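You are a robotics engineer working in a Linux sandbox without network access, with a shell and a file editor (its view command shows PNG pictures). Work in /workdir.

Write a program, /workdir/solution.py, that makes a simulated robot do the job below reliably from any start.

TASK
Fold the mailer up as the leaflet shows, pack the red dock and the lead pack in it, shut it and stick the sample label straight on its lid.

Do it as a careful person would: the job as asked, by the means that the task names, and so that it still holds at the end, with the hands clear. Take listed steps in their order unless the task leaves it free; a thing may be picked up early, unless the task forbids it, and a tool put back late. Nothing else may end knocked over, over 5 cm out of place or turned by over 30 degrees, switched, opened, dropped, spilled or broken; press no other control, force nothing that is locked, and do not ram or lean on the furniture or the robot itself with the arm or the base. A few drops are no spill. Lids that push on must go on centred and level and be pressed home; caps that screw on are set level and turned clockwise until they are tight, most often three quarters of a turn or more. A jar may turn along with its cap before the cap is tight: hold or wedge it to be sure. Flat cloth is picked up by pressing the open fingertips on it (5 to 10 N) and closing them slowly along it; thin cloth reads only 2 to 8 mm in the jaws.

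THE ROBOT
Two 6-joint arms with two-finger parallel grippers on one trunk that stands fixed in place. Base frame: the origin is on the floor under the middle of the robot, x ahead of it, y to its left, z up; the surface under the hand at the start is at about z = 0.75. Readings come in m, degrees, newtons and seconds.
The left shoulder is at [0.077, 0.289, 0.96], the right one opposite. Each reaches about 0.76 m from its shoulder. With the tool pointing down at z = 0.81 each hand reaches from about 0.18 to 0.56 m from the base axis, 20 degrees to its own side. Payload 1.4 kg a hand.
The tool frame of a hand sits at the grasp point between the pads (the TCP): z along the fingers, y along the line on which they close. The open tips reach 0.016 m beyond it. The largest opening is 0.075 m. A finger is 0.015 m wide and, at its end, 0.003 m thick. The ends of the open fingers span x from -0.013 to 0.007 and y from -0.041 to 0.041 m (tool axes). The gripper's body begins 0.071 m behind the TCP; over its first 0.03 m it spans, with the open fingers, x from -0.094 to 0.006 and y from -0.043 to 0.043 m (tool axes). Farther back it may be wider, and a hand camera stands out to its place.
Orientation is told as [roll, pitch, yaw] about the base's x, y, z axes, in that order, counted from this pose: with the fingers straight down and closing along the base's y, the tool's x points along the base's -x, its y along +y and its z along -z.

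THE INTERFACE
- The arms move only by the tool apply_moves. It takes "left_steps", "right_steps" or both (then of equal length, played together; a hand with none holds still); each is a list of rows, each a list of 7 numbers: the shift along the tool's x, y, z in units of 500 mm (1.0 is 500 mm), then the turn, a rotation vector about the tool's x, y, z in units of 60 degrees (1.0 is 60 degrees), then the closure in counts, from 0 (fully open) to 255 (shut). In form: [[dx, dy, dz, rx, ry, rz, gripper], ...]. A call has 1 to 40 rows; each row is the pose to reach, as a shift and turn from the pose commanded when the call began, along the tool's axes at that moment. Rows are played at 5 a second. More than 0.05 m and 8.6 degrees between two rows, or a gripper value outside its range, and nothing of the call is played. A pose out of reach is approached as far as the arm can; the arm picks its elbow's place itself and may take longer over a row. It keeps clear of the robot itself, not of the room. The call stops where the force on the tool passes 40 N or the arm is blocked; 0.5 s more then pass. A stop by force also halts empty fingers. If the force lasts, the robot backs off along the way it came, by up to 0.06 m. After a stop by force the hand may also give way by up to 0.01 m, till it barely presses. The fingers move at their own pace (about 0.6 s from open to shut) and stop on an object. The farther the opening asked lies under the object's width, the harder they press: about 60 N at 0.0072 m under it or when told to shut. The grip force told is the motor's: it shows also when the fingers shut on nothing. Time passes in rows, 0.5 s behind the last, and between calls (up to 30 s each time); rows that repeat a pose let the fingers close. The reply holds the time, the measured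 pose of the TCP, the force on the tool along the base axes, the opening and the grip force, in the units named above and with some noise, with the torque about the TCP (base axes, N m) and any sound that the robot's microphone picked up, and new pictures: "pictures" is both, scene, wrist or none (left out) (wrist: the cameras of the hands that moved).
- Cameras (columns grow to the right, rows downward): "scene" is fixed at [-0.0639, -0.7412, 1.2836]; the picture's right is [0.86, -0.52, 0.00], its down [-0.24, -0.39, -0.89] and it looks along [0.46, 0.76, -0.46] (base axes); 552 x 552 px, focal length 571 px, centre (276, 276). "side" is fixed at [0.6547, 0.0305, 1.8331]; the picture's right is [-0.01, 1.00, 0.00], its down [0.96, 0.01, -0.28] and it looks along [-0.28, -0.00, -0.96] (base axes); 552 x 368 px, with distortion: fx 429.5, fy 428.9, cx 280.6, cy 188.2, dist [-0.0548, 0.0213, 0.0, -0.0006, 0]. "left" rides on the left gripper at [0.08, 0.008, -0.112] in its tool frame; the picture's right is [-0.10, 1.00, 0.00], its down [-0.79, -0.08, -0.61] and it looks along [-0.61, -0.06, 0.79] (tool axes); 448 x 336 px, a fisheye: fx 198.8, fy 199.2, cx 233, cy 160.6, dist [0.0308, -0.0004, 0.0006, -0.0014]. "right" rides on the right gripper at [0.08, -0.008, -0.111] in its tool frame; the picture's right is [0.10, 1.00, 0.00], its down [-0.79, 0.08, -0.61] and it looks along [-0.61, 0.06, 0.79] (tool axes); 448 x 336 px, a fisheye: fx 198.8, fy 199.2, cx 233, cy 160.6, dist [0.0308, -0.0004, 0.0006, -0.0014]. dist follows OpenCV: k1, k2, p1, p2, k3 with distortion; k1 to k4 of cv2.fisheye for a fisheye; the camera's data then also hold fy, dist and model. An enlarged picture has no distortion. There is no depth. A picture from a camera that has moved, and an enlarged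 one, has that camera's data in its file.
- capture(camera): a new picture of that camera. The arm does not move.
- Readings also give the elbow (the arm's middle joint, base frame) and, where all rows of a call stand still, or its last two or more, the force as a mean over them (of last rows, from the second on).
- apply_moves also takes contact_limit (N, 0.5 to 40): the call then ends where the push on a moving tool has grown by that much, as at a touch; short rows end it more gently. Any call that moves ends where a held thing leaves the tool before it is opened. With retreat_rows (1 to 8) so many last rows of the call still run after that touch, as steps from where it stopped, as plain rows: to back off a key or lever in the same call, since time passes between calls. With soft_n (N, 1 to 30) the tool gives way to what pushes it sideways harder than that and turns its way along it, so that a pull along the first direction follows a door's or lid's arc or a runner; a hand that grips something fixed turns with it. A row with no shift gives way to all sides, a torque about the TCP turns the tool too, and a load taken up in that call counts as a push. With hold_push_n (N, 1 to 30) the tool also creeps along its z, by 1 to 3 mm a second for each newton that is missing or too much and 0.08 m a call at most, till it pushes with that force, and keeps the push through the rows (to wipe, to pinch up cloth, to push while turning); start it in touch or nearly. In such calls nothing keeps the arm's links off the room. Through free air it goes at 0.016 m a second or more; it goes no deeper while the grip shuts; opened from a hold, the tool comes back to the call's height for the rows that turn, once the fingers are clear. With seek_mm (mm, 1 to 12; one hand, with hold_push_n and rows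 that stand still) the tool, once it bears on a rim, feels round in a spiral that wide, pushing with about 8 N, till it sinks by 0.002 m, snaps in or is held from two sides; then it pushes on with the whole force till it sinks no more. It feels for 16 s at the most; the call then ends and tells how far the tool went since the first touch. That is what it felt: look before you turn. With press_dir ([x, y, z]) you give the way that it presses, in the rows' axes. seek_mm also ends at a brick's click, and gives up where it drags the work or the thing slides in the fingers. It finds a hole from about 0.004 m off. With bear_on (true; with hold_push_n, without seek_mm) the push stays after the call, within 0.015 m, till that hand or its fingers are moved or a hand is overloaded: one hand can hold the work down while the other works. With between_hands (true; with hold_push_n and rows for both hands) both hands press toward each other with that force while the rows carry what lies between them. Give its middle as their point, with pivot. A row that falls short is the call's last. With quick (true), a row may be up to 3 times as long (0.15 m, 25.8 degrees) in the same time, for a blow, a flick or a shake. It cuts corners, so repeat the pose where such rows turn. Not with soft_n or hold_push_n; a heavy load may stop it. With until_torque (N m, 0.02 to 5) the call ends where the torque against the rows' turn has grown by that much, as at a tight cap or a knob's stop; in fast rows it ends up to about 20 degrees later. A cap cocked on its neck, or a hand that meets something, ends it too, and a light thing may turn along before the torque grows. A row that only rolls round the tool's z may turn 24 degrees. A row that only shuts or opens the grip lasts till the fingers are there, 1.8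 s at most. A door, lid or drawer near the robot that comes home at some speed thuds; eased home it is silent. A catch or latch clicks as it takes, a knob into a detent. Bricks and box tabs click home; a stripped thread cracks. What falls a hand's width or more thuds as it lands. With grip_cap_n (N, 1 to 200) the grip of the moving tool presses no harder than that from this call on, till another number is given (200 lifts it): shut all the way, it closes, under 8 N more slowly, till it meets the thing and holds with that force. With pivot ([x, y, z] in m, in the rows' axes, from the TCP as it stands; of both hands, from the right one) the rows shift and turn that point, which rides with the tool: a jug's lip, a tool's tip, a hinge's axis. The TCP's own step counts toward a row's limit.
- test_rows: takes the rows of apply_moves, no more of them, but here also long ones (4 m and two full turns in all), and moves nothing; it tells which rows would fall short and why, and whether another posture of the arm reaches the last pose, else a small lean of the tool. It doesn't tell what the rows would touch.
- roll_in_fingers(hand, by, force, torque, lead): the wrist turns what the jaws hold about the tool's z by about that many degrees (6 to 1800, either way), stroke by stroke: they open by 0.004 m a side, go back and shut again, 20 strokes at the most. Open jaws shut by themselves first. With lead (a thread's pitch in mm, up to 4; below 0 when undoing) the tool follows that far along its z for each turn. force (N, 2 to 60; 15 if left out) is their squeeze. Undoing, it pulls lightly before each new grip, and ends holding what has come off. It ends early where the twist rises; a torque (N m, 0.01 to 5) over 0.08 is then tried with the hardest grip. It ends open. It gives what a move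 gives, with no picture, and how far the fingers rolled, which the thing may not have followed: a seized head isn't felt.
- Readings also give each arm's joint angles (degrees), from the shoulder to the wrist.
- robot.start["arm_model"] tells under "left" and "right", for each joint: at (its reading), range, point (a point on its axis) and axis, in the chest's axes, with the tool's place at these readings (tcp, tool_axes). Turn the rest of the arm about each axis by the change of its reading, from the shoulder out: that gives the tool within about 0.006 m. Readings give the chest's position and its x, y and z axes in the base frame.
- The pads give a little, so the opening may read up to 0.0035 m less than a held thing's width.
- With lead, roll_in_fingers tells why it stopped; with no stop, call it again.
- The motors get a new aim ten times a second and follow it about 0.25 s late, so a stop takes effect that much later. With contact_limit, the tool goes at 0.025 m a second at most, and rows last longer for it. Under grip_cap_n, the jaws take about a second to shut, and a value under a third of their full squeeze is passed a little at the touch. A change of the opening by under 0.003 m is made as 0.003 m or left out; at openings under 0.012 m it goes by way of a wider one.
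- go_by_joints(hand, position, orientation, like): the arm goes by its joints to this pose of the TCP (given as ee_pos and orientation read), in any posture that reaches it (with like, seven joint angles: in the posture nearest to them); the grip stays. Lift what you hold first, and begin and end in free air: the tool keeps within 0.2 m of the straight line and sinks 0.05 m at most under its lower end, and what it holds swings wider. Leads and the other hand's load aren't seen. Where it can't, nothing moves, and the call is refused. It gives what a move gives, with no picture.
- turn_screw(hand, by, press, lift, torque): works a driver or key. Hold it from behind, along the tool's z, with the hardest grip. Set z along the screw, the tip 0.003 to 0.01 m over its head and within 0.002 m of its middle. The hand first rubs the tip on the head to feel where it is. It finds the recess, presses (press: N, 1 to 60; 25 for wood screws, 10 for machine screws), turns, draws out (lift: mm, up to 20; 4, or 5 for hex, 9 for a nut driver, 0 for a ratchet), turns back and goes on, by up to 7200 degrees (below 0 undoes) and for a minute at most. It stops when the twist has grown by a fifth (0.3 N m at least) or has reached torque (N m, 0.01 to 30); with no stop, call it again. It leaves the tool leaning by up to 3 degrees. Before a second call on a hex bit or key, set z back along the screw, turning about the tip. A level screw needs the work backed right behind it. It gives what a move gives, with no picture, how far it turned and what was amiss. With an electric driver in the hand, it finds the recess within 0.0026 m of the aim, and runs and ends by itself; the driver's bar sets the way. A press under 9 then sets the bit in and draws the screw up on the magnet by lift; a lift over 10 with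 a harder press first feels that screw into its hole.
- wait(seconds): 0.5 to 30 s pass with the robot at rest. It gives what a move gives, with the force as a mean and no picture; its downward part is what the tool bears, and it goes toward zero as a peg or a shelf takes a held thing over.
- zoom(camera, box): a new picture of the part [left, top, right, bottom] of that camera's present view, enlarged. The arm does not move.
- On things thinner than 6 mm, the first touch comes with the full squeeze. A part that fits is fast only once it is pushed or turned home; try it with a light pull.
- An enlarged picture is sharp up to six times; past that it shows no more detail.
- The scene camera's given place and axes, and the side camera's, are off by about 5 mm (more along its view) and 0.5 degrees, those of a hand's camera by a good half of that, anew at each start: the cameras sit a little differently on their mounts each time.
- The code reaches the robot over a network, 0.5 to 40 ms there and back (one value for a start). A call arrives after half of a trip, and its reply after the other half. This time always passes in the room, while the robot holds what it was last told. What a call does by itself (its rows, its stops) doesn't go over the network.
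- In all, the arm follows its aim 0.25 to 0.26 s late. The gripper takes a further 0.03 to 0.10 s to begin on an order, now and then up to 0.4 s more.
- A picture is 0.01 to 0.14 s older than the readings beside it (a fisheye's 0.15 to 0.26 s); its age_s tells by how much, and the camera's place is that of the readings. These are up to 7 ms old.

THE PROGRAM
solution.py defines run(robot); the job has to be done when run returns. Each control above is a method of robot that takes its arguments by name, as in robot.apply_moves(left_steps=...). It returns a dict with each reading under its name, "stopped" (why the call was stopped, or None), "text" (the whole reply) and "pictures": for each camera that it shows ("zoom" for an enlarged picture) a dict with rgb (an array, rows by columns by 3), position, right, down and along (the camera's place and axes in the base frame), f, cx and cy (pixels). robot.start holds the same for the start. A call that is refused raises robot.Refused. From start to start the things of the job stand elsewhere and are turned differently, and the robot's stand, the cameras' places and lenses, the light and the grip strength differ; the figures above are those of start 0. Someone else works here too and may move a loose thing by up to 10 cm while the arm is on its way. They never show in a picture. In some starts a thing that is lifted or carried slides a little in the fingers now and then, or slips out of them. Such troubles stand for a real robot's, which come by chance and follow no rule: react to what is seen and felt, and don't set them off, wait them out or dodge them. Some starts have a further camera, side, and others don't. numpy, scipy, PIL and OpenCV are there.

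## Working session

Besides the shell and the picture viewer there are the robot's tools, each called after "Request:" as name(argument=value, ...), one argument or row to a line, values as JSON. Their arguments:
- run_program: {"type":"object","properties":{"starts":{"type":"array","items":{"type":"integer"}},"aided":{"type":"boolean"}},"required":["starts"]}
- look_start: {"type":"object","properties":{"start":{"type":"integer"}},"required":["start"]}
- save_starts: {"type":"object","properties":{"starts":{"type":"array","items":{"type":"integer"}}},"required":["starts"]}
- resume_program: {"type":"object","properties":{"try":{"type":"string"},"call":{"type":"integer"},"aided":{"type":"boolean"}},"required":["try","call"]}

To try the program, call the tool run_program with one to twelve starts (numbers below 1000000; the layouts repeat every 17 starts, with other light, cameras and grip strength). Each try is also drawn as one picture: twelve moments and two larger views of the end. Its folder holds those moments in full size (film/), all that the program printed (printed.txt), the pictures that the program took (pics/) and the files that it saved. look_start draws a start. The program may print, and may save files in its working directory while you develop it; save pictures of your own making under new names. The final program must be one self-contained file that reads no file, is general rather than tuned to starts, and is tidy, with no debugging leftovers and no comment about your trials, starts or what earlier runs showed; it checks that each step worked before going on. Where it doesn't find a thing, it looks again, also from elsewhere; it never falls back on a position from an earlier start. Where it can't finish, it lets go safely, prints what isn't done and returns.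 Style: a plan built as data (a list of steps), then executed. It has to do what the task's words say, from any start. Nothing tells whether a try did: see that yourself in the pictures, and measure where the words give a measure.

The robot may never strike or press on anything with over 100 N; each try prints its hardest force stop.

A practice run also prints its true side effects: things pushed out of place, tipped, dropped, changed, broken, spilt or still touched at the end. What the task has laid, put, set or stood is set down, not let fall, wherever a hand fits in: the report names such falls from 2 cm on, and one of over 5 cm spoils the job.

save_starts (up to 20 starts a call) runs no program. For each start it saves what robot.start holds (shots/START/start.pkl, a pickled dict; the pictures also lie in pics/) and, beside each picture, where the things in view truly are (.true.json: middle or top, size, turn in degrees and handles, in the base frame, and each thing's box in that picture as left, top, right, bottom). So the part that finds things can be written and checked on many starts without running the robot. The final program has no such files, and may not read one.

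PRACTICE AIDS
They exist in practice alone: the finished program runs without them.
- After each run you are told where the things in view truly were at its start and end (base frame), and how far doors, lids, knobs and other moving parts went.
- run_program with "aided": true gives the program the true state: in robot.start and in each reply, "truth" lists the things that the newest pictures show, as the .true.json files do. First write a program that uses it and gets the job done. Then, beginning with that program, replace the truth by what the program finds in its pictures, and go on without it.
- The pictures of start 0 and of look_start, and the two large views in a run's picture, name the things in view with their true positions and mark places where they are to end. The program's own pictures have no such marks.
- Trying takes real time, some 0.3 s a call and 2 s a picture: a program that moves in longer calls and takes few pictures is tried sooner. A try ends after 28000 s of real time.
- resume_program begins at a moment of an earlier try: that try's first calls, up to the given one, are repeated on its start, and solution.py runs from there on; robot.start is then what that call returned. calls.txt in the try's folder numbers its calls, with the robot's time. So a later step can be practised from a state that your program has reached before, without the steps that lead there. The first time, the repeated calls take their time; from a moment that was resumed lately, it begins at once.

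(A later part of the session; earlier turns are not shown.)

```bash
cd /workdir && cat src/c_cam.py src/d_blank.py src/g_acalib.py
```

```text
# ---------------------------------------------------------------- cameras
class View:
    """One picture with its camera."""

    def __init__(self, data):
        self.rgb = np.asarray(data['rgb'])
        axes = np.array([data['right'], data['down'], data['along']], float).T
        self.told = pose(Rotation.from_matrix(axes).as_matrix(), data['position'])
        self.T = self.told.copy()
        self.f = np.array([data['f'], data.get('fy', data['f'])], float)
        self.c = np.array([data['cx'], data['cy']], float) - 0.5
        self.dist = data.get('dist')
        self.fisheye = data.get('model') == 'fisheye'
        self.size = np.array(self.rgb.shape[1::-1])
        self.smooth = cv2.GaussianBlur(self.rgb.astype(np.float32), (0, 0), 0.6)

    def project(self, P, T=None):
        T = self.T if T is None else T
        d = (np.asarray(P, float) - T[:3, 3]) @ T[:3, :3]
        xy, z, k = d[..., :2], d[..., 2:], self.dist
        if self.fisheye:
            r = np.linalg.norm(xy, axis=-1, keepdims=True) + 1e-12
            t = np.arctan2(r, z)
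            u = np.minimum(t, 1.6) ** 2
            xy = xy / r * t * (1 + u * (k[0] + u * (k[1] + u * (k[2] + u * k[3]))))
        else:
            xy = xy / np.maximum(z, 1e-3)
            if k is not None:
                u = np.minimum((xy ** 2).sum(-1, keepdims=True), 2.0)
                xy = xy * (1 + u * (k[0] + u * (k[1] + u * k[4])))
        return self.c + self.f * xy

    def rays(self, uv):
        """Unit directions, in the camera's axes, of pixels."""
        seen = (np.asarray(uv, float) - self.c) / self.f
        r = np.linalg.norm(seen, axis=-1, keepdims=True) + 1e-12
        t, k = r, self.dist
        for _ in range(6 if k is not None else 0):
            u = np.minimum(t, 1.5) ** 2
            t = r / (1 + u * (k[0] + u * (k[1] + u * (k[2] + u * k[3] if self.fisheye else k[4]))))
        if not self.fisheye:
            t = np.arctan(t)
        return np.concatenate([seen / r * np.sin(t), np.cos(t)], -1)

    def on_plane(self, uv, z):
        d = self.rays(uv) @ self.T[:3, :3].T
        return self.T[:3, 3] + d * ((z - self.T[2, 3]) / d[..., 2:])

    def inside(self, uv, margin=2):
        ok = ((uv > margin) & (uv < self.size - 1 - margin)).all(-1)
        if self.fisheye:
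            ok &= np.linalg.norm(uv - self.size / 2, axis=-1) < 0.47 * self.size[0] - margin
        return ok

    def colours(self, uv):
        shape = uv.shape[:-1]
        at = [uv[..., 1].ravel(), uv[..., 0].ravel()]
        return np.stack([map_coordinates(self.smooth[..., k], at, order=1, mode='nearest') for k in range(3)], -1).reshape(shape + (3,))


def warmth(rgb):
    """About +0.2 on brown card, below 0 on the blue bench, near 0 on greys."""
    return (rgb[..., 0] - rgb[..., 2]) / (rgb.sum(-1) + 30)


def is_card(rgb):
    r, g, b = rgb[..., 0], rgb[..., 1], rgb[..., 2]
    return (warmth(rgb) > 0.08) & (g > 0.6 * r) & (r > g) & (r > 45)


def is_bench(rgb):
    return (warmth(rgb) < -0.06) & (rgb[..., 2] > 0.85 * rgb[..., 1])


# ---------------------------------------------------------------- the mailer's die-cut (mm)
# Mailer frame: origin under the middle of the floor, x toward the lid, y to the left.
CARD = 0.0016
FLOOR_X, FLOOR_Y, EAR_Y, WING_Y = 51.0, 80.9, 78.4, 72.7
LID_X, TUCK_X, TOP_Y, INNER_Y = 114.6, 214.6, 145.0, 149.6


def both_halves(half):
    return half + [(x, -y) for x, y in half[::-1]]


def die_cut():
    """name: (parent, point on the crease, axis of the fold, outline)."""
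    notch = [(-114.6 + 11 * np.cos(a), 11 * np.sin(a)) for a in np.radians([15, 50, 90])]
    ear = [(53, EAR_Y), (53, 121), (57.5, 125.1), (97, 125), (111.5, 100.3), (113, EAR_Y)]
    wing = [(117.3, WING_Y), (118.5, 82), (121.7, 90.4), (127, 99.3), (136.3, 109.5), (147, 119),
            (159.3, 128.1), (189.7, 128.1), (209.7, WING_Y)]
    cut = {
        'floor': (None, (0, 0), EY, both_halves([(-FLOOR_X, FLOOR_Y), (FLOOR_X, FLOOR_Y)])),
        'front': ('floor', (-FLOOR_X, 0), EY, both_halves(notch + [(-LID_X, EAR_Y), (-FLOOR_X, EAR_Y)])),
        'back': ('floor', (FLOOR_X, 0), -EY, both_halves([(FLOOR_X, EAR_Y), (LID_X, EAR_Y)])),
        'lid': ('back', (LID_X, 0), -EY, both_halves([(LID_X, WING_Y), (TUCK_X, WING_Y)])),
        'tuck': ('lid', (TUCK_X, 0), -EY, both_halves([(TUCK_X, 68.4), (251, 68.4), (259.3, 66.7), (267, 61.2), (271.3, 54), (273, 46)])),
    }
    for name, s in SIDE.items():
        def side(parent, y, outline):
            return parent, (0, s * y), s * EX, [(a, s * b) for a, b in outline]
        cut['front ear ' + name] = side('front', EAR_Y, [(-x, y) for x, y in ear])
        cut['back ear ' + name] = side('back', EAR_Y, ear)
        cut['wing ' + name] = side('lid', WING_Y, wing)
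        cut['outer ' + name] = side('floor', FLOOR_Y, [(-52, FLOOR_Y), (-52, TOP_Y), (52, TOP_Y), (52, FLOOR_Y)])
        cut['top ' + name] = side('outer ' + name, TOP_Y, [(-48.5, TOP_Y), (-48.3, INNER_Y), (48.3, INNER_Y), (48.5, TOP_Y)])
        cut['inner ' + name] = side('top ' + name, INNER_Y, [(-48.3, INNER_Y), (-45.3, 211.6), (-10.8, 211.6), (-7.5, 213.4),
                                                             (7.5, 213.4), (10.8, 211.6), (45.3, 211.6), (48.3, INNER_Y)])
    return {name: (parent, np.r_[mm(*at), CARD / 2], axis, np.c_[np.array(outline) / 1000, np.full(len(outline), CARD / 2)])
            for name, (parent, at, axis, outline) in cut.items()}


PANELS = die_cut()


def panel_poses(M, folds):
    """Where each panel is, as a move of its place in the flat blank."""
    poses = {}
    for name, (parent, at, axis, _) in PANELS.items():
        poses[name] = M @ folds.get(name, np.eye(4)) if parent is None else poses[parent] @ turn_about(at, axis, folds.get(name, 0.0))
    return poses


def blank_mask(step, reach):
    n = int(round(reach / step))
    mask = np.zeros((2 * n + 1, 2 * n + 1), np.uint8)
    for _, _, _, outline in PANELS.values():
        cv2.fillPoly(mask, [np.round((outline[:, 1::-1] / step + n) * 16).astype(np.int32)], 1, shift=4)
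    return mask


def edge_samples(outline, spacing):
    """Points along an outline with their directions and outward normals."""
    centre, samples = outline.mean(0), []
    for a, b in zip(outline, np.roll(outline, -1, 0)):
        length = np.linalg.norm(b - a)
        if length > 0.007:
            along = (b - a) / length
            out = np.cross(along, EZ)
            out *= np.sign(out @ (a - centre))
            n = max(1, int(length / spacing))
            samples += [(a + (b - a) * (k + 0.5) / n, along, out) for k in range(n)]
    return np.array(samples).reshape(-1, 3, 3)


def blank_rim():
    samples = np.concatenate([edge_samples(outline, 0.005) for _, _, _, outline in PANELS.values()])
    beyond = np.round((samples[:, 0, :2] + 0.004 * samples[:, 2, :2]) / 0.001).astype(int) + 300
    return samples[blank_mask(0.001, 0.3)[beyond[:, 0], beyond[:, 1]] == 0]


RIM = blank_rim()


def find_blank(views):
    """Rough pose of the flat blank and how well it matches (1 at best)."""
    step = 0.005
    xs, ys = np.arange(-0.3, 1.2, step), np.arange(-0.9, 0.9, step)
    grid = np.stack(np.meshgrid(xs, ys, [TABLE_Z], indexing='ij'), -1)[:, :, 0]
    total, weight = np.zeros(grid.shape[:2]), np.zeros(grid.shape[:2])
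    for view in views:
        uv = view.project(grid)
        rgb, seen = view.colours(uv), view.inside(uv)
        card, bench = is_card(rgb) & seen, is_bench(rgb) & seen
        total += card * 1.0 - bench
        weight += card | bench
    evidence = (total / np.maximum(weight, 1)).astype(np.float32)
    mask = blank_mask(step, 0.32).astype(np.float32)
    around = cv2.dilate(mask, cv2.getStructuringElement(cv2.MORPH_ELLIPSE, (13, 13))) - mask
    pattern, n = (mask / mask.sum() - around / around.sum()) / 2, len(mask) // 2
    best = (-1, None)
    for yaw in range(-120, 121, 3):
        turned = cv2.warpAffine(pattern, cv2.getRotationMatrix2D((n, n), yaw, 1), pattern.shape)
        _, score, _, (j, i) = cv2.minMaxLoc(cv2.matchTemplate(evidence, turned, cv2.TM_CCORR))
        if score > best[0]:
            best = (score, flat_pose(xs[i + n], ys[j + n], yaw))
    return best[1], best[0]


def camera_from_blank(view, M, searches=(28, 20, 14, 9, 6, 4, 3)):
    """The camera's pose against the flat blank's rim, or None."""
    P, along, out = apply(M, RIM[:, 0]), RIM[:, 1] @ M[:3, :3].T, RIM[:, 2] @ M[:3, :3].T
    T = view.T.copy()
    for reach in searches:
        uv = view.project(P, T)
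        normal = unit((view.project(P + 0.001 * along, T) - uv)[:, ::-1] * [-1, 1])
        normal *= np.sign(((view.project(P + 0.001 * out, T) - uv) * normal).sum(1))[:, None]
        s = np.arange(-reach - 3, reach + 3.1, 0.5)
        line = uv[:, None] + normal[:, None] * s[:, None]
        rgb = view.colours(line)
        drop = rgb[:, 5:-7, 0] - rgb[:, 7:-5, 0]
        rim = is_card(rgb[:, :-12]) & is_bench(rgb[:, 12:]) & view.inside(line[:, 6:-6], 4)
        k = np.where(rim, drop, -1).argmax(1)
        i = np.arange(len(k))
        good = rim[i, k] & (k > 0) & (k < drop.shape[1] - 1)
        if good.sum() < 50:
            return None
        i, k, normal = i[good], k[good], normal[good]
        a, b, c = drop[i, k - 1], drop[i, k], drop[i, k + 1]
        found = uv[i] + normal * (s[k + 6] + 0.5 * np.clip(0.5 * (a - c) / (a - 2 * b + c - 1e-6), -1, 1))[:, None]

        def misfit(x):
            return ((view.project(P[i], T @ pose(rv(x[:3]), x[3:])) - found) * normal).sum(1)
        for _ in range(3):
            r = misfit(np.zeros(6))
            J = np.stack([(misfit(d) - r) / 1e-5 for d in 1e-5 * np.eye(6)], 1)
            w = 1 / (1 + (4 * r / reach) ** 2)
            x = -np.linalg.solve(J.T @ (J * w[:, None]) + np.diag([1e2] * 3 + [1e4] * 3), J.T @ (w * r))
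            T = T @ pose(rv(x[:3]), x[3:])
    return T if np.median(np.abs(r)) < 0.5 else None


# ---------------------------------------------------------------- calibration on the flat blank
TIP_BOX = (170, 105, 296, 199)
TIP_CORNERS = np.array([mm(5.5, -38.8, -0.3), mm(5.5, 38.8, -0.3)])


def fingertip_pixels(view):
    """The two open fingertips, dark against the card, or None."""
    red = view.smooth[..., 0]
    h, w = red.shape
    dark = (red < 0.5 * np.percentile(red[:h // 3], 50)) & ~is_bench(view.smooth)
    count, labels = cv2.connectedComponents(cv2.morphologyEx(dark.astype(np.uint8), cv2.MORPH_OPEN, np.ones((3, 3))))
    fingers = np.isin(labels, np.setdiff1d(labels[-5], [0]))
    tips = []
    for half in (np.arange(w) < w / 2, np.arange(w) >= w / 2):
        v, u = np.nonzero(fingers & half)
        if len(v) < 500:
            return None
        tip = np.array([u[v < v.min() + 4].mean(), v.min() - 0.5])
        if not is_card(view.colours(tip + np.array([[0, -6.], [-7, -4], [7, -4]]))).all():
            return None
        tips.append(tip)
    return np.array(tips)


def fit_arms(rig, sightings, tips, M):
    """Fits joint offsets, camera mounts and the blank's pose to what the hands saw of the blank."""
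    spread = np.r_[np.radians([1.5, 2, 2, 4, 4, 2]), np.radians([0.5] * 3), [0.005] * 3]

    def unpack(x):
        for k, arm in enumerate(rig.arms.values()):
            y = x[3 + 12 * k:15 + 12 * k] * spread
            arm.offset, arm.mount = y[:6], pose(rv(y[6:9]), y[9:])
        return M @ flat_pose(0.03 * x[0], 0.03 * x[1], 3 * x[2], 0)

    def misfit(x):
        blank, r = unpack(x), [x]
        for arm, q, lean, camera, on_blank, weight in sightings:
            seen, model = blank @ on_blank @ inv(camera) @ inv(arm.mount), arm.true_pose(q, lean)
            r += [weight * (seen - model)[:3, 3] / 0.0013, weight * log_rot(seen[:3, :3].T @ model[:3, :3]) / np.radians(0.25)]
        for arm, camera, rays in tips:
            r.append((unit(apply(inv(arm.mount @ camera), TIP_CORNERS)) - rays).ravel() / 0.001)
        return np.concatenate(r)
    fit = least_squares(misfit, np.zeros(27), loss='soft_l1', f_scale=2, max_nfev=15)
    return unpack(fit.x), misfit(fit.x)


def sighting(arm, view, M, weight=1.0):
    T = camera_from_blank(view, M)
    if T is None:
        return []
    camera = inv(arm.told) @ view.told
    return [(arm, arm.q.copy(), arm.lean.copy(), camera, inv(M) @ T, weight)]


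def home_pose(arm):
    return pose(tool_axes(0, 0, 15 * arm.s), [0.29, 0.37 * arm.s, 0.95])


CALIBRATION_POSES = [(40, 0, 100, 0, 0, 0), (20, 0, 55, 0, 0, 40), (-70, 0, 60, 10, -25, 70), (80, -30, 60, 0, -25, 20),
                     (20, 130, 70, -35, -10, -20), (0, 80, 60, 20, -10, -40)]


def calibrate(rig):
    views = {k: View(v) for k, v in rig.reply['pictures'].items()}
    for arm in rig.arms.values():
        rig.travel(arm, home_pose(arm))
    rig.flush()
    rig.fixed = {k: View(rig.call('capture', camera=k)['pictures'][k]) for k in views if k not in SIDE}
    M, score = find_blank(list(rig.fixed.values()))
    sightings, tips = [], []
    for arm in rig.arms.values():
        s = arm.s
        for k, (x, y, z, roll, pitch, yaw) in enumerate(CALIBRATION_POSES):
            T = rig.free_pose(arm, M @ pose(tool_axes(-s * roll, pitch, -s * yaw), mm(x, s * y, z)))
            if T is None:
                continue
            rig.travel(arm, T)
            rig.move(arm, arm.goal)
            sightings += sighting(arm, rig.hand_view(arm), M)
            if k and not any(seen[0] is arm for seen in tips):
                view = rig.hand_view(arm, TIP_BOX)
                found = fingertip_pixels(view)
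                if found is not None:
                    tips.append((arm, inv(arm.told) @ view.told, view.rays(found)))
            if k == 0:
                M, _ = fit_arms(rig, sightings, tips, M)
        rig.travel(arm, home_pose(arm))
    M, r = fit_arms(rig, sightings, tips, M)
    log('cal', len(sightings), len(tips), np.sqrt((r[27:] ** 2).mean()))  # DEV
    rig.room.M, rig.room.folds = M, dict.fromkeys(NAMES[1:], 0.0)
    for view in rig.fixed.values():
        T = camera_from_blank(view, M, (14, 9, 6, 4, 3))
        log('fixed', T is not None)  # DEV
        view.T = view.T if T is None else T
```

```bash
cd /workdir && cat src/g_track.py src/g_zsurvey.py
```

```text
# ---------------------------------------------------------------- following the mailer
NAMES = list(PANELS)
PARENTS = [None if parent is None else NAMES.index(parent) for parent, *_ in PANELS.values()]


def carried_by():
    """[a, b] tells whether panel b moves along when panel a is folded."""
    carried = np.eye(len(NAMES), dtype=bool)
    for k, parent in enumerate(PARENTS[1:], 1):
        carried[:, k] |= carried[:, parent]
    return carried


def edge_table():
    """Samples of all edges: their panel, the fold that they are the crease of (else 0), and point, direction and normal."""
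    rows = []
    for k, (_, _, _, outline) in enumerate(PANELS.values()):
        for sample in edge_samples(outline, 0.007):
            creases = [j for j, (_, at, axis, other) in enumerate(PANELS.values()) if j and k in (j, PARENTS[j])
                       and norm(np.cross(sample[0] - at, axis)) < 0.0003 and (other @ axis).min() < sample[0] @ axis < (other @ axis).max()]
            if k not in creases:
                rows.append((k, sum(creases), sample))
    return [np.array(column) for column in zip(*rows)]


CARRIED = carried_by()
EDGE_PANEL, EDGE_CREASE, EDGES = edge_table()


def ramp(x, low, high):
    return np.clip((x - low) / (high - low), 0, 1)


class Clues:
    """What a picture shows of card, bench and edges, and what stands in its way."""

    def __init__(self, view, balls, things, slack=(0.003, 0.7)):
        self.view, self.slack, rgb = view, slack, view.smooth
        warm = warmth(rgb)
        shades = np.stack([np.log(rgb.sum(-1) + 40), 4 * warm], -1)
        gx, gy = (cv2.Sobel(shades, -1, *order, scale=1 / 8) for order in ((1, 0), (0, 1)))
        tensor = cv2.GaussianBlur(np.stack([(gx * gx - gy * gy).sum(-1), (2 * gx * gy).sum(-1)], -1), (0, 0), 0.8)
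        card = ramp(warm, 0.04, 0.09) * ramp(rgb[..., 1] / (rgb[..., 0] + 1), 0.5, 0.6) * (rgb[..., 0] > rgb[..., 1])
        clear = view.inside(np.stack(np.meshgrid(*map(np.arange, view.size)), -1), 4).astype(np.uint8)
        rings = np.array([[np.cos(a), np.sin(a)] for a in np.linspace(0, 2 * np.pi, 12, endpoint=False)])
        for centre, radius in zip(balls, np.resize(RADII, len(balls))):
            ray = centre - view.T[:3, 3]
            if norm(ray) > radius + 0.03 and unit(ray) @ view.T[:3, 2] > 0.2:
                ring = centre + (radius + 0.002) * rings @ pointing(ray, view.T[:3, 0])[:, :2].T
                cv2.fillConvexPoly(clear, np.clip(view.project(ring), -9999, 9999).astype(np.int32), 0)
        self.shades, self.things = shades, list(things)
        self.maps = np.dstack([card, is_bench(rgb), clear, tensor]).astype(np.float32)

    def at(self, uv):
        """Card, bench, not hidden, and the two parts of the edges' direction."""
        u, v = np.moveaxis(np.clip(np.round(uv), 0, self.view.size - 1).astype(int), -1, 0)
        return np.moveaxis(self.maps[v, u], -1, 0)

    def in_sight(self, P, poses):
        """Whether points, in batches with their panels' poses, are not hidden by the mailer or other things."""
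        eye, seen = self.view.T[:3, 3], np.ones(P.shape[:-1], bool)
        rays = (P - eye).astype(np.float32).swapaxes(-1, -2)
        for planes in [PANEL_SLABS[k] @ inv(poses[..., k, :, :]) for k in range(len(NAMES))] + self.things:
            rate = planes[..., :3].astype(np.float32) @ rays + np.float32(1e-9)
            t = -(planes @ np.r_[eye, 1])[..., None].astype(np.float32) / rate
            enter, leave = np.where(rate < 0, t, 0).max(-2), np.where(rate > 0, t, 1).min(-2)
            seen &= (enter > leave) | ((1 - enter) * norm(P - eye) < 0.003)
        return seen

    def across(self, P, along, out):
        """Pixels of edge points, and the picture's directions across those edges, outward."""
        uv = self.view.project(P)
        normal = unit((self.view.project(P + 0.001 * along) - uv)[..., ::-1] * [-1, 1] + 1e-9)
        return uv, normal * np.where(((self.view.project(P + 0.001 * out) - uv) * normal).sum(-1) < 0, -1, 1)[..., None]

    def support(self, edges, poses):
        """For each edge sample: above 0 where the picture shows it, below where it does not, 0 where it is hidden."""
        uv, normal = self.across(*edges)
        _, _, clear, a, b = self.at(uv)
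        strength = np.sqrt(np.maximum(a * (normal[..., 0] ** 2 - normal[..., 1] ** 2) + 2 * b * normal.prod(-1), 0))
        card, bench, *_ = self.at(self.view.project(edges[0] - 0.005 * edges[2]))
        shown = np.maximum(card, self.at(uv - 2 * normal)[0]) * ramp(strength, 0.012, 0.06) * (1.6 - 0.6 * self.at(uv + 3 * normal)[0])
        return (shown - 0.45 - bench) * clear * self.in_sight(edges[0], poses)

    def match(self, edges, poses, reach):
        """The edge samples that are seen within reach: their index, how far off (pixels), and how that changes as they move."""
        uv, normal = self.across(*edges)
        index = np.nonzero(self.at(uv)[2] * self.in_sight(edges[0], poses))[0]
        uv, normal, P, s = uv[index], normal[index], edges[0][index], np.arange(-reach - 3, reach + 3.1, 0.5)
        line = uv[:, None] + normal[:, None] * s[:, None]
        shades = np.stack([map_coordinates(self.shades[..., k], line.T[::-1], order=1, mode='nearest').T for k in range(2)], -1)
        card, _, clear, *_ = self.at(line)
        strength = norm(shades[:, 7:-5] - shades[:, 5:-7])
        peak = (strength > np.roll(strength, 1, 1)) & (strength >= np.roll(strength, -1, 1)) & (abs(s[6:-6]) < reach)
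        merit = peak * np.sqrt(ramp(strength, 0.025, 0.5)) * card[:, :-12] * (2 - card[:, 12:]) * clear[:, 12:] * np.exp(-(s[6:-6] / reach) ** 2)
        good = np.nonzero(merit.max(1, initial=0) > 0.1)[0]
        k, P, normal = merit[good].argmax(1), P[good], normal[good]
        a, b, c = (strength[good, k + j] for j in (-1, 0, 1))
        slope = np.stack([((self.view.project(P + 1e-4 * e) - uv[good]) * normal).sum(1) / 1e-4 for e in np.eye(3)], 1)
        rim = CARD / 2 * abs((slope * np.cross(edges[1], edges[2])[index[good]]).sum(1)) * (1 - card[good, k + 12])
        self.expected = len(index)
        return index[good], s[k + 6] + 0.25 * (a - c) / (a - 2 * b + c - 1e-9) - rim, slope


def all_poses(M, folds):
    return np.stack(np.broadcast_arrays(*panel_poses(M, folds).values()), -3)


def placed_edges(poses, chosen):
    """Points, directions and normals of the chosen edge samples."""
    T = poses[..., EDGE_PANEL[chosen], :, :]
    P, along, out = (turned(T[..., :3, :3], EDGES[chosen, k]) for k in range(3))
    return P + T[..., :3, 3], along, out


def slide_to_fit(clues, M, folds, spread):
    """The mailer's rough place: where the pictures show card on it and bench round it."""
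    poses = all_poses(M, folds)
    P, _, out = placed_edges(poses, slice(None, None, 2))
    sets = []
    for points, sign in ((np.r_[P - 0.004 * out, P - 0.02 * out], 1), (np.r_[P + 0.004 * out, P + 0.02 * out], -1)):
        for c in clues:
            eye = c.view.T[:3, 3]
            sets.append((c, sign, apply(inv(M), points if sign > 0 else points[c.in_sight(eye + 3 * (points - eye), poses)])))

    def placed(X):
        return M @ flat_pose(0.01 * X[..., 0], 0.01 * X[..., 1], 3 * X[..., 2], 0)

    def cost(X):
        total = 0.2 * np.sqrt(1 + (X ** 2).sum(1))
        for c, sign, points in sets:
            card, bench, clear, *_ = c.at(c.view.project(apply(placed(X), points[None])))
            total += (clear * (0.3 * (1 - card) + 0.7 * bench if sign > 0 else card) - 0.3 * clear).sum(1)
        return total
    x = search(cost, 3, count=40, rounds=5, spread=spread)[1]
    return placed(search(cost, 3, x, count=30, rounds=4, spread=0.2 * spread)[1])


def fit_edges(clues, M, folds, free, unsure=(), reaches=(7, 5, 3, 2), anchor=0.02):
    """Fits the mailer's place, the free folds and each camera to the edges seen, leaving out the unsure panels.

    Gives the place, the folds, and the share of the edges in sight that were met."""
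    folds, turning = dict(folds), [NAMES.index(name) for name in free]
    chosen = np.nonzero(~CARRIED[[NAMES.index(name) for name in unsure]].any(0)[EDGE_PANEL])[0]
    spread = np.concatenate([[anchor, anchor, 10 * anchor], np.full(len(free), 0.1)] + [np.repeat([c.slack[0], np.radians(c.slack[1])], 3) for c in clues])
    total, first = np.zeros(len(spread)), 3 + len(free)
    for reach in reaches:
        poses, rows, misses = all_poses(M, folds), [], []
        edges = placed_edges(poses, chosen)
        for n, c in enumerate(clues):
            index, miss, slope = c.match(edges, poses, reach)
            P, J = edges[0][index], np.zeros((len(index), len(spread)))
            J[:, :2], J[:, 2] = slope[:, :2], np.cross(P - M[:3, 3], slope)[:, 2]
            for column, k in enumerate(turning, 3):
                _, at, axis, _ = PANELS[NAMES[k]]
                J[:, column] = CARRIED[k, EDGE_PANEL[chosen[index]]] * (np.cross(P - apply(poses[k], at), slope) @ poses[k, :3, :3] @ axis)
            J[:, first + 6 * n:first + 6 * n + 6] = -np.c_[slope, np.cross(P - c.view.T[:3, 3], slope)]
            rows.append(J * spread)
            misses.append(miss)
        J, miss, x = np.concatenate(rows), np.concatenate(misses), np.zeros(len(spread))
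        for scale in (0.6, 0.35, 0.25):
            weight = 1 / (1 + ((miss - J @ x) / (scale * reach)) ** 2)
            x = np.linalg.solve(J.T @ (J * weight[:, None]) + np.eye(len(x)), J.T @ (weight * miss) - total)
        total, met, x = total + x, (abs(miss - J @ x) < 1).sum(), x * spread
        M = shift([*x[:2], 0]) @ M @ pose(rv(x[2] * EZ), np.zeros(3))
        folds.update({name: folds[name] + np.degrees(a) for name, a in zip(free, x[3:])})
        for c, y in zip(clues, x[first:].reshape(-1, 6)):
            c.view.T = pose(rv(y[3:]) @ c.view.T[:3, :3], c.view.T[:3, 3] + y[:3])
    return M, folds, met / max(sum(c.expected for c in clues), 40)


def search_folds(clues, M, folds, name, free, worked):
    """The likeliest angles of a panel and of all that hang on it, and how well the pictures support them."""
    k, expected = NAMES.index(name), folds.get(name, 0.0)
    rigid = CARRIED[k] & ~CARRIED[[NAMES.index(other) for other in worked if other != name and CARRIED[k, NAMES.index(other)]]].any(0)
    chosen = np.nonzero(rigid[EDGE_PANEL])[0]
    bent = np.array([90] + [abs(folds[other]) for other in NAMES[1:]])
    angles, own = np.array([expected]), np.zeros(1)
    if name in free:
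        low, high = (0 if PARENTS[k] == 0 else -75, 130) if name in worked else (expected - 30, expected + 30)
        angles = np.r_[expected, np.arange(max(low, 0) if PARENTS[k] == 0 else low, high, 1.5)]
        poses = all_poses(M, {**folds, name: angles})
        edges = placed_edges(poses, chosen)
        support = sum(c.support(edges, poses) for c in clues) * np.interp(bent[EDGE_CREASE[chosen]], [0, 40], [0.4, 1])
        doubt = np.minimum(abs(angles - expected) / (40 if name in worked else 4), 5) + 100 * (edges[0][..., 2].min(1) < TABLE_Z - 0.012)
        own, whole = support[:, EDGE_PANEL[chosen] == k].sum(1) - doubt, support.sum(1) - doubt
        tries = [whole.argmax()]
        for j in np.argsort(-np.maximum(own, whole)):
            if len(tries) < (3 if name in worked and CARRIED[k].sum() > 1 else 1) and abs(angles[tries] - angles[j]).min() > 5:
                tries.append(j)
        angles, own = angles[tries], own[tries]
    results = []
    for angle, score in zip(angles, own):
        found = {**folds, name: angle} if k else folds
        for child in (NAMES[j] for j, parent in enumerate(PARENTS) if parent == k):
            more, found = search_folds(clues, M, found, child, free, worked)
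            score += more
        results.append((score, found))
    return max(results, key=lambda result: result[0])


def track(clues, M, folds, free, worked, spread=1.5):
    """The mailer's place and folds, and how sure they are. folds holds what is expected of the panels that were worked on."""
    M = slide_to_fit(clues, M, folds, spread)
    M, _, _ = fit_edges(clues, M, folds, [], worked)
    _, folds = search_folds(clues, M, folds, 'floor', [name for name in free if not name.startswith('top')], worked)
    return fit_edges(clues, M, folds, free, reaches=(4, 3, 2, 2))


def watch_pose(rig, arm, swing=0.0):
    M = rig.room.M
    return rig.free_pose(arm, pose(rot(EZ, yaw_of(M) / 2 + swing), M[:3, 3]) @ pose(pointing([0.15, -0.45 * arm.s, -1], -EX), mm(-15, 160 * arm.s, 135)))


def fixed_view(rig, camera, point, radius):
    """An enlarged picture of what lies round a point, placed by the camera's corrected pose."""
    whole = rig.fixed[camera]
    half = whole.f[0] * radius / norm(point - whole.T[:3, 3]) * whole.size / whole.size[1]
    corner = np.clip(whole.project(point) - half, 0, np.maximum(whole.size - 2 * half, 0))
    box = [int(v) for v in (*corner, *np.minimum(corner + 2 * half, whole.size))]
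    view = View(rig.call('zoom', camera=camera, box=box)['pictures']['zoom'])
    view.T = whole.T @ inv(whole.told) @ view.told
    return view


def clues_of(rig, view, **options):
    balls = np.concatenate([arm_balls(arm.hand, ik(arm.hand, arm.pose), arm.width) for arm in rig.arms.values()])
    return Clues(view, balls, rig.room.things.values(), **options)


def watch(rig, swing=0.0):
    """Pictures of the mailer from both hands, drawn back, and from the scene camera."""
    arms = []
    for arm in sorted(rig.arms.values(), key=lambda arm: len(arm.queue)):
        if (T := watch_pose(rig, arm, swing)) is not None:
            rig.travel(arm, T, OPEN)
            rig.move(arm, arm.goal)
            arms.append(arm)
    views = [rig.hand_view(arm) for arm in arms]
    return [clues_of(rig, view) for view in views] + [clues_of(rig, fixed_view(rig, 'scene', apply(rig.room.M, mm(50, 0, 40)), 0.24), slack=(0.002, 0.15))]


def look(rig):
    """Sees where the mailer lies and how it is folded; in doubt, with a wider search and from elsewhere."""
    room, results = rig.room, []
    bent = [name for name in NAMES[1:] if name in room.worked or abs(room.folds[name]) > 2]
    for swing in (0, 20, -20):
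        clues = watch(rig, swing)
        dump(rig, 'look', clues)  # DEV
        for spread, free, worked in ((1.5, bent, list(room.worked)), (4, NAMES[1:], bent), (7, NAMES[1:], NAMES[1:])):
            results.append(track(copy.deepcopy(clues), room.M, room.folds, free, worked, spread))
            M, folds, sure = max(results, key=lambda result: result[2])
            if sure > 0.5 - 0.025 * len(results):
                room.M, room.worked = M, {}
                room.folds.update(folds)
                report(rig, sure, len(results))  # DEV
                return
    raise Trouble('the mailer cannot be made out')


def hand_error(rig, arm):
    """The move from where a hand is thought to be to where its camera sees it against the mailer."""
    room, clue = rig.room, clues_of(rig, rig.hand_view(arm), slack=(0.004, 0.8))
    dump(rig, 'near', [clue], tip=arm.pose)  # DEV
    thought = clue.view.T.copy()
    sure = fit_edges([clue], room.M, room.folds, [], reaches=(12, 8, 5, 3, 2), anchor=1e-5)[2]
    error = clue.view.T @ inv(thought)
    log('   near', round(sure, 2), ((error @ arm.pose - arm.pose)[:3, 3] @ room.M[:3, :3] * 1e3).round(1), np.degrees(log_rot(error[:3, :3])).round(1))  # DEV
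    if sure < 0.2:
        raise Trouble('the mailer is not as it was')
    return error


# ---------------------------------------------------------------- the other things
# Each has a frame on the bench, with x along its long side.
def tier(length, width, z):
    return np.array([[x * length / 2, y * width / 2, z] for x in (-1, 1) for y in (-1, 1)]) / 1000


def is_green(rgb):
    return (rgb[..., 1] > 1.3 * rgb[..., 0]) & (rgb[..., 1] > 1.1 * rgb[..., 2])


def is_red(rgb):
    return rgb[..., 0] > 1.9 * rgb[..., 1:].max(-1) + 5


def on_green(rgb):
    """What lies within green patches, and is neither green nor red."""
    within = np.zeros(rgb.shape[:2], np.uint8)
    for outline in outlines(is_green(rgb)):
        cv2.fillConvexPoly(within, cv2.convexHull(outline), 1)
    return (within > 0) & ~is_green(rgb) & (cv2.dilate(np.uint8(is_red(rgb)), np.ones((5, 5))) == 0)


def whites(rgb):
    bench = np.median(np.r_[rgb[is_bench(rgb)][:, 1], 90])
    return [rgb.min(-1) > min(level * bench, 235) for level in (1.15, 1.45, 1.8)]


Kind = namedtuple('Kind', 'corners masks')
KINDS = {
    'tray': Kind(np.r_[tier(196, 106, 0), tier(196, 106, 12)], lambda rgb: [is_green(rgb)]),
    'dock': Kind(np.r_[tier(64, 42, 7), tier(54, 30, 49)], lambda rgb: [is_red(rgb)]),
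    'pack': Kind(np.r_[tier(70, 36, 4), tier(70, 36, 24)], lambda rgb: [on_green(rgb)]),
    'label': Kind(tier(80, 60, 75), whites),
}
COMPASS = np.array([[np.cos(a), np.sin(a)] for a in np.linspace(0, 2 * np.pi, 24, endpoint=False)])


def outlines(mask):
    mask = cv2.morphologyEx(cv2.morphologyEx(np.uint8(mask), cv2.MORPH_CLOSE, np.ones((3, 3))), cv2.MORPH_OPEN, np.ones((3, 3)))
    return [c[:, 0] for c in cv2.findContours(mask, cv2.RETR_EXTERNAL, cv2.CHAIN_APPROX_NONE)[0] if len(c) > 25]


def fit_outline(view, outline, corners):
    """The place of a convex thing that would show that outline, and the misfit (m)."""
    height = TABLE_Z + corners[:, 2].mean()
    middle = view.on_plane((outline.max(0) + outline.min(0)) / 2, height)
    away = middle - view.T[:3, 3]
    if not (0 < middle[0] < 0.85 and abs(middle[1]) < 0.8) or away[2] * (view.T[:3, :3] @ view.rays(outline[0]))[2] < 0:
        return None, 1.0
    across = pointing(away, view.T[:3, 0])

    def extent(rays):
        rays = rays @ across
        return norm(away) * (rays[:, :2] / rays[:, 2:] @ COMPASS.T).max(0)
    seen = extent(view.rays(outline) @ view.T[:3, :3].T) + 0.5 * norm(away) / view.f[0]

    def misfit(x):
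        return extent(apply(flat_pose(*x), corners) - view.T[:3, 3]) - seen
    first = min(([*middle[:2], yaw] for yaw in range(-90, 90, 15)), key=lambda x: norm(misfit(x)))
    if abs(misfit(first).mean()) > 0.012:
        return None, 1.0
    fit = least_squares(misfit, first, x_scale=[1, 1, 1500], loss='soft_l1', f_scale=0.002, max_nfev=15)
    return flat_pose(*fit.x[:2], wrap(fit.x[2], 180)), np.sqrt(np.mean(fit.fun ** 2))


def feeder_behind(view, T):
    """The label's frame, turned so that its dark feeder lies toward x, or None."""
    def shade(x):
        return np.median(view.colours(view.project(apply(T, [mm(x + k, y, 75) for k in (-8, 0, 8) for y in (-24, -8, 8, 24)]))).max(-1))
    ahead, behind = shade(60), shade(-60)
    return None if min(ahead, behind) > 0.42 * shade(0) else T @ flat_pose(0, 0, 180 * (ahead > 1.25 * behind), 0)


def find_thing(clues, name):
    """Where the pictures show a thing best, or None."""
    found = [(0.007, None)]
    for c in clues:
        for outline in (outline for mask in KINDS[name].masks(c.view.smooth) for outline in outlines(mask & (c.maps[..., 2] > 0))):
            T, misfit = fit_outline(c.view, outline, KINDS[name].corners)
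            if name == 'label' and T is not None:
                T = feeder_behind(c.view, T)
            if T is not None:
                hidden = 1 - c.at(outline[:, None] + 3 * COMPASS[::6])[2].min(1).mean()
                found.append((misfit * 0.07 / np.ptp(KINDS[name].corners[:, 0]) + norm(T[:3, 3] - c.view.T[:3, 3]) / c.view.f[0] + 0.01 * hidden, T))
    log('   find', name, round(min(f[0] for f in found) * 1e3, 1))  # DEV
    return min(found, key=lambda f: f[0])[1]


def note_thing(room, name, T):
    room.places[name] = T
    length, width, height = KINDS[name].corners.max(0)
    room.things[name] = block(T, 2 * length + 0.004, 2 * width + 0.004, 0, height + 0.003)
    if name == 'label':
        room.things['feeder'] = block(T @ shift(mm(43, 0, 0)), 0.118, 0.12, 0, 0.075)


def map_bench(room, clues):
    """How far each spot of the bench lies from its edge and from all that stands on it."""
    grid = BENCH_CORNER + BENCH_CELL * np.stack(np.meshgrid(np.arange(120), np.arange(200), [0], indexing='ij'), -1)[:, :, 0]
    _, bench, clear, *_ = np.stack([c.at(c.view.project(grid)) for c in clues], 1)
    under = slab_distances(PANEL_SLABS @ inv(all_poses(room.M, room.folds)), grid.reshape(-1, 3)).min(0).reshape(grid.shape[:2]) < 0.012
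    free = cv2.morphologyEx(np.uint8((bench * clear).any(0) | under), cv2.MORPH_OPEN, np.ones((3, 3)))
    labels = cv2.connectedComponents(free)[1]
    free, within = labels == np.median(labels[under]), np.zeros_like(free)
    cv2.fillConvexPoly(within, cv2.convexHull(np.argwhere(free.T)), 1)
    free = cv2.morphologyEx(within & (free | ~clear.any(0)), cv2.MORPH_CLOSE, np.ones((5, 5)))
    room.bench = BENCH_CELL * (cv2.distanceTransform(free, cv2.DIST_L2, 3) - cv2.distanceTransform(1 - free, cv2.DIST_L2, 3))


def overview(rig, swing=0):
    """Pictures of the whole bench from both raised hands and from the fixed cameras."""
    for arm in rig.arms.values():
        rig.travel(arm, home_pose(arm) @ pose(rot(EZ, swing * arm.s), np.zeros(3)), OPEN)
        rig.move(arm, arm.goal)
    views = [rig.hand_view(arm) for arm in rig.arms.values()]
    for camera, known in rig.fixed.items():
        views.append(View(rig.call('capture', camera=camera)['pictures'][camera]))
        views[-1].T = known.T
    return [clues_of(rig, view) for view in views]


def survey(rig):
    room, clues = rig.room, overview(rig, 25) + overview(rig, -15)
    for name in KINDS:
        if (T := find_thing(clues, name)) is not None:
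            note_thing(room, name, T)
    map_bench(room, clues)
```

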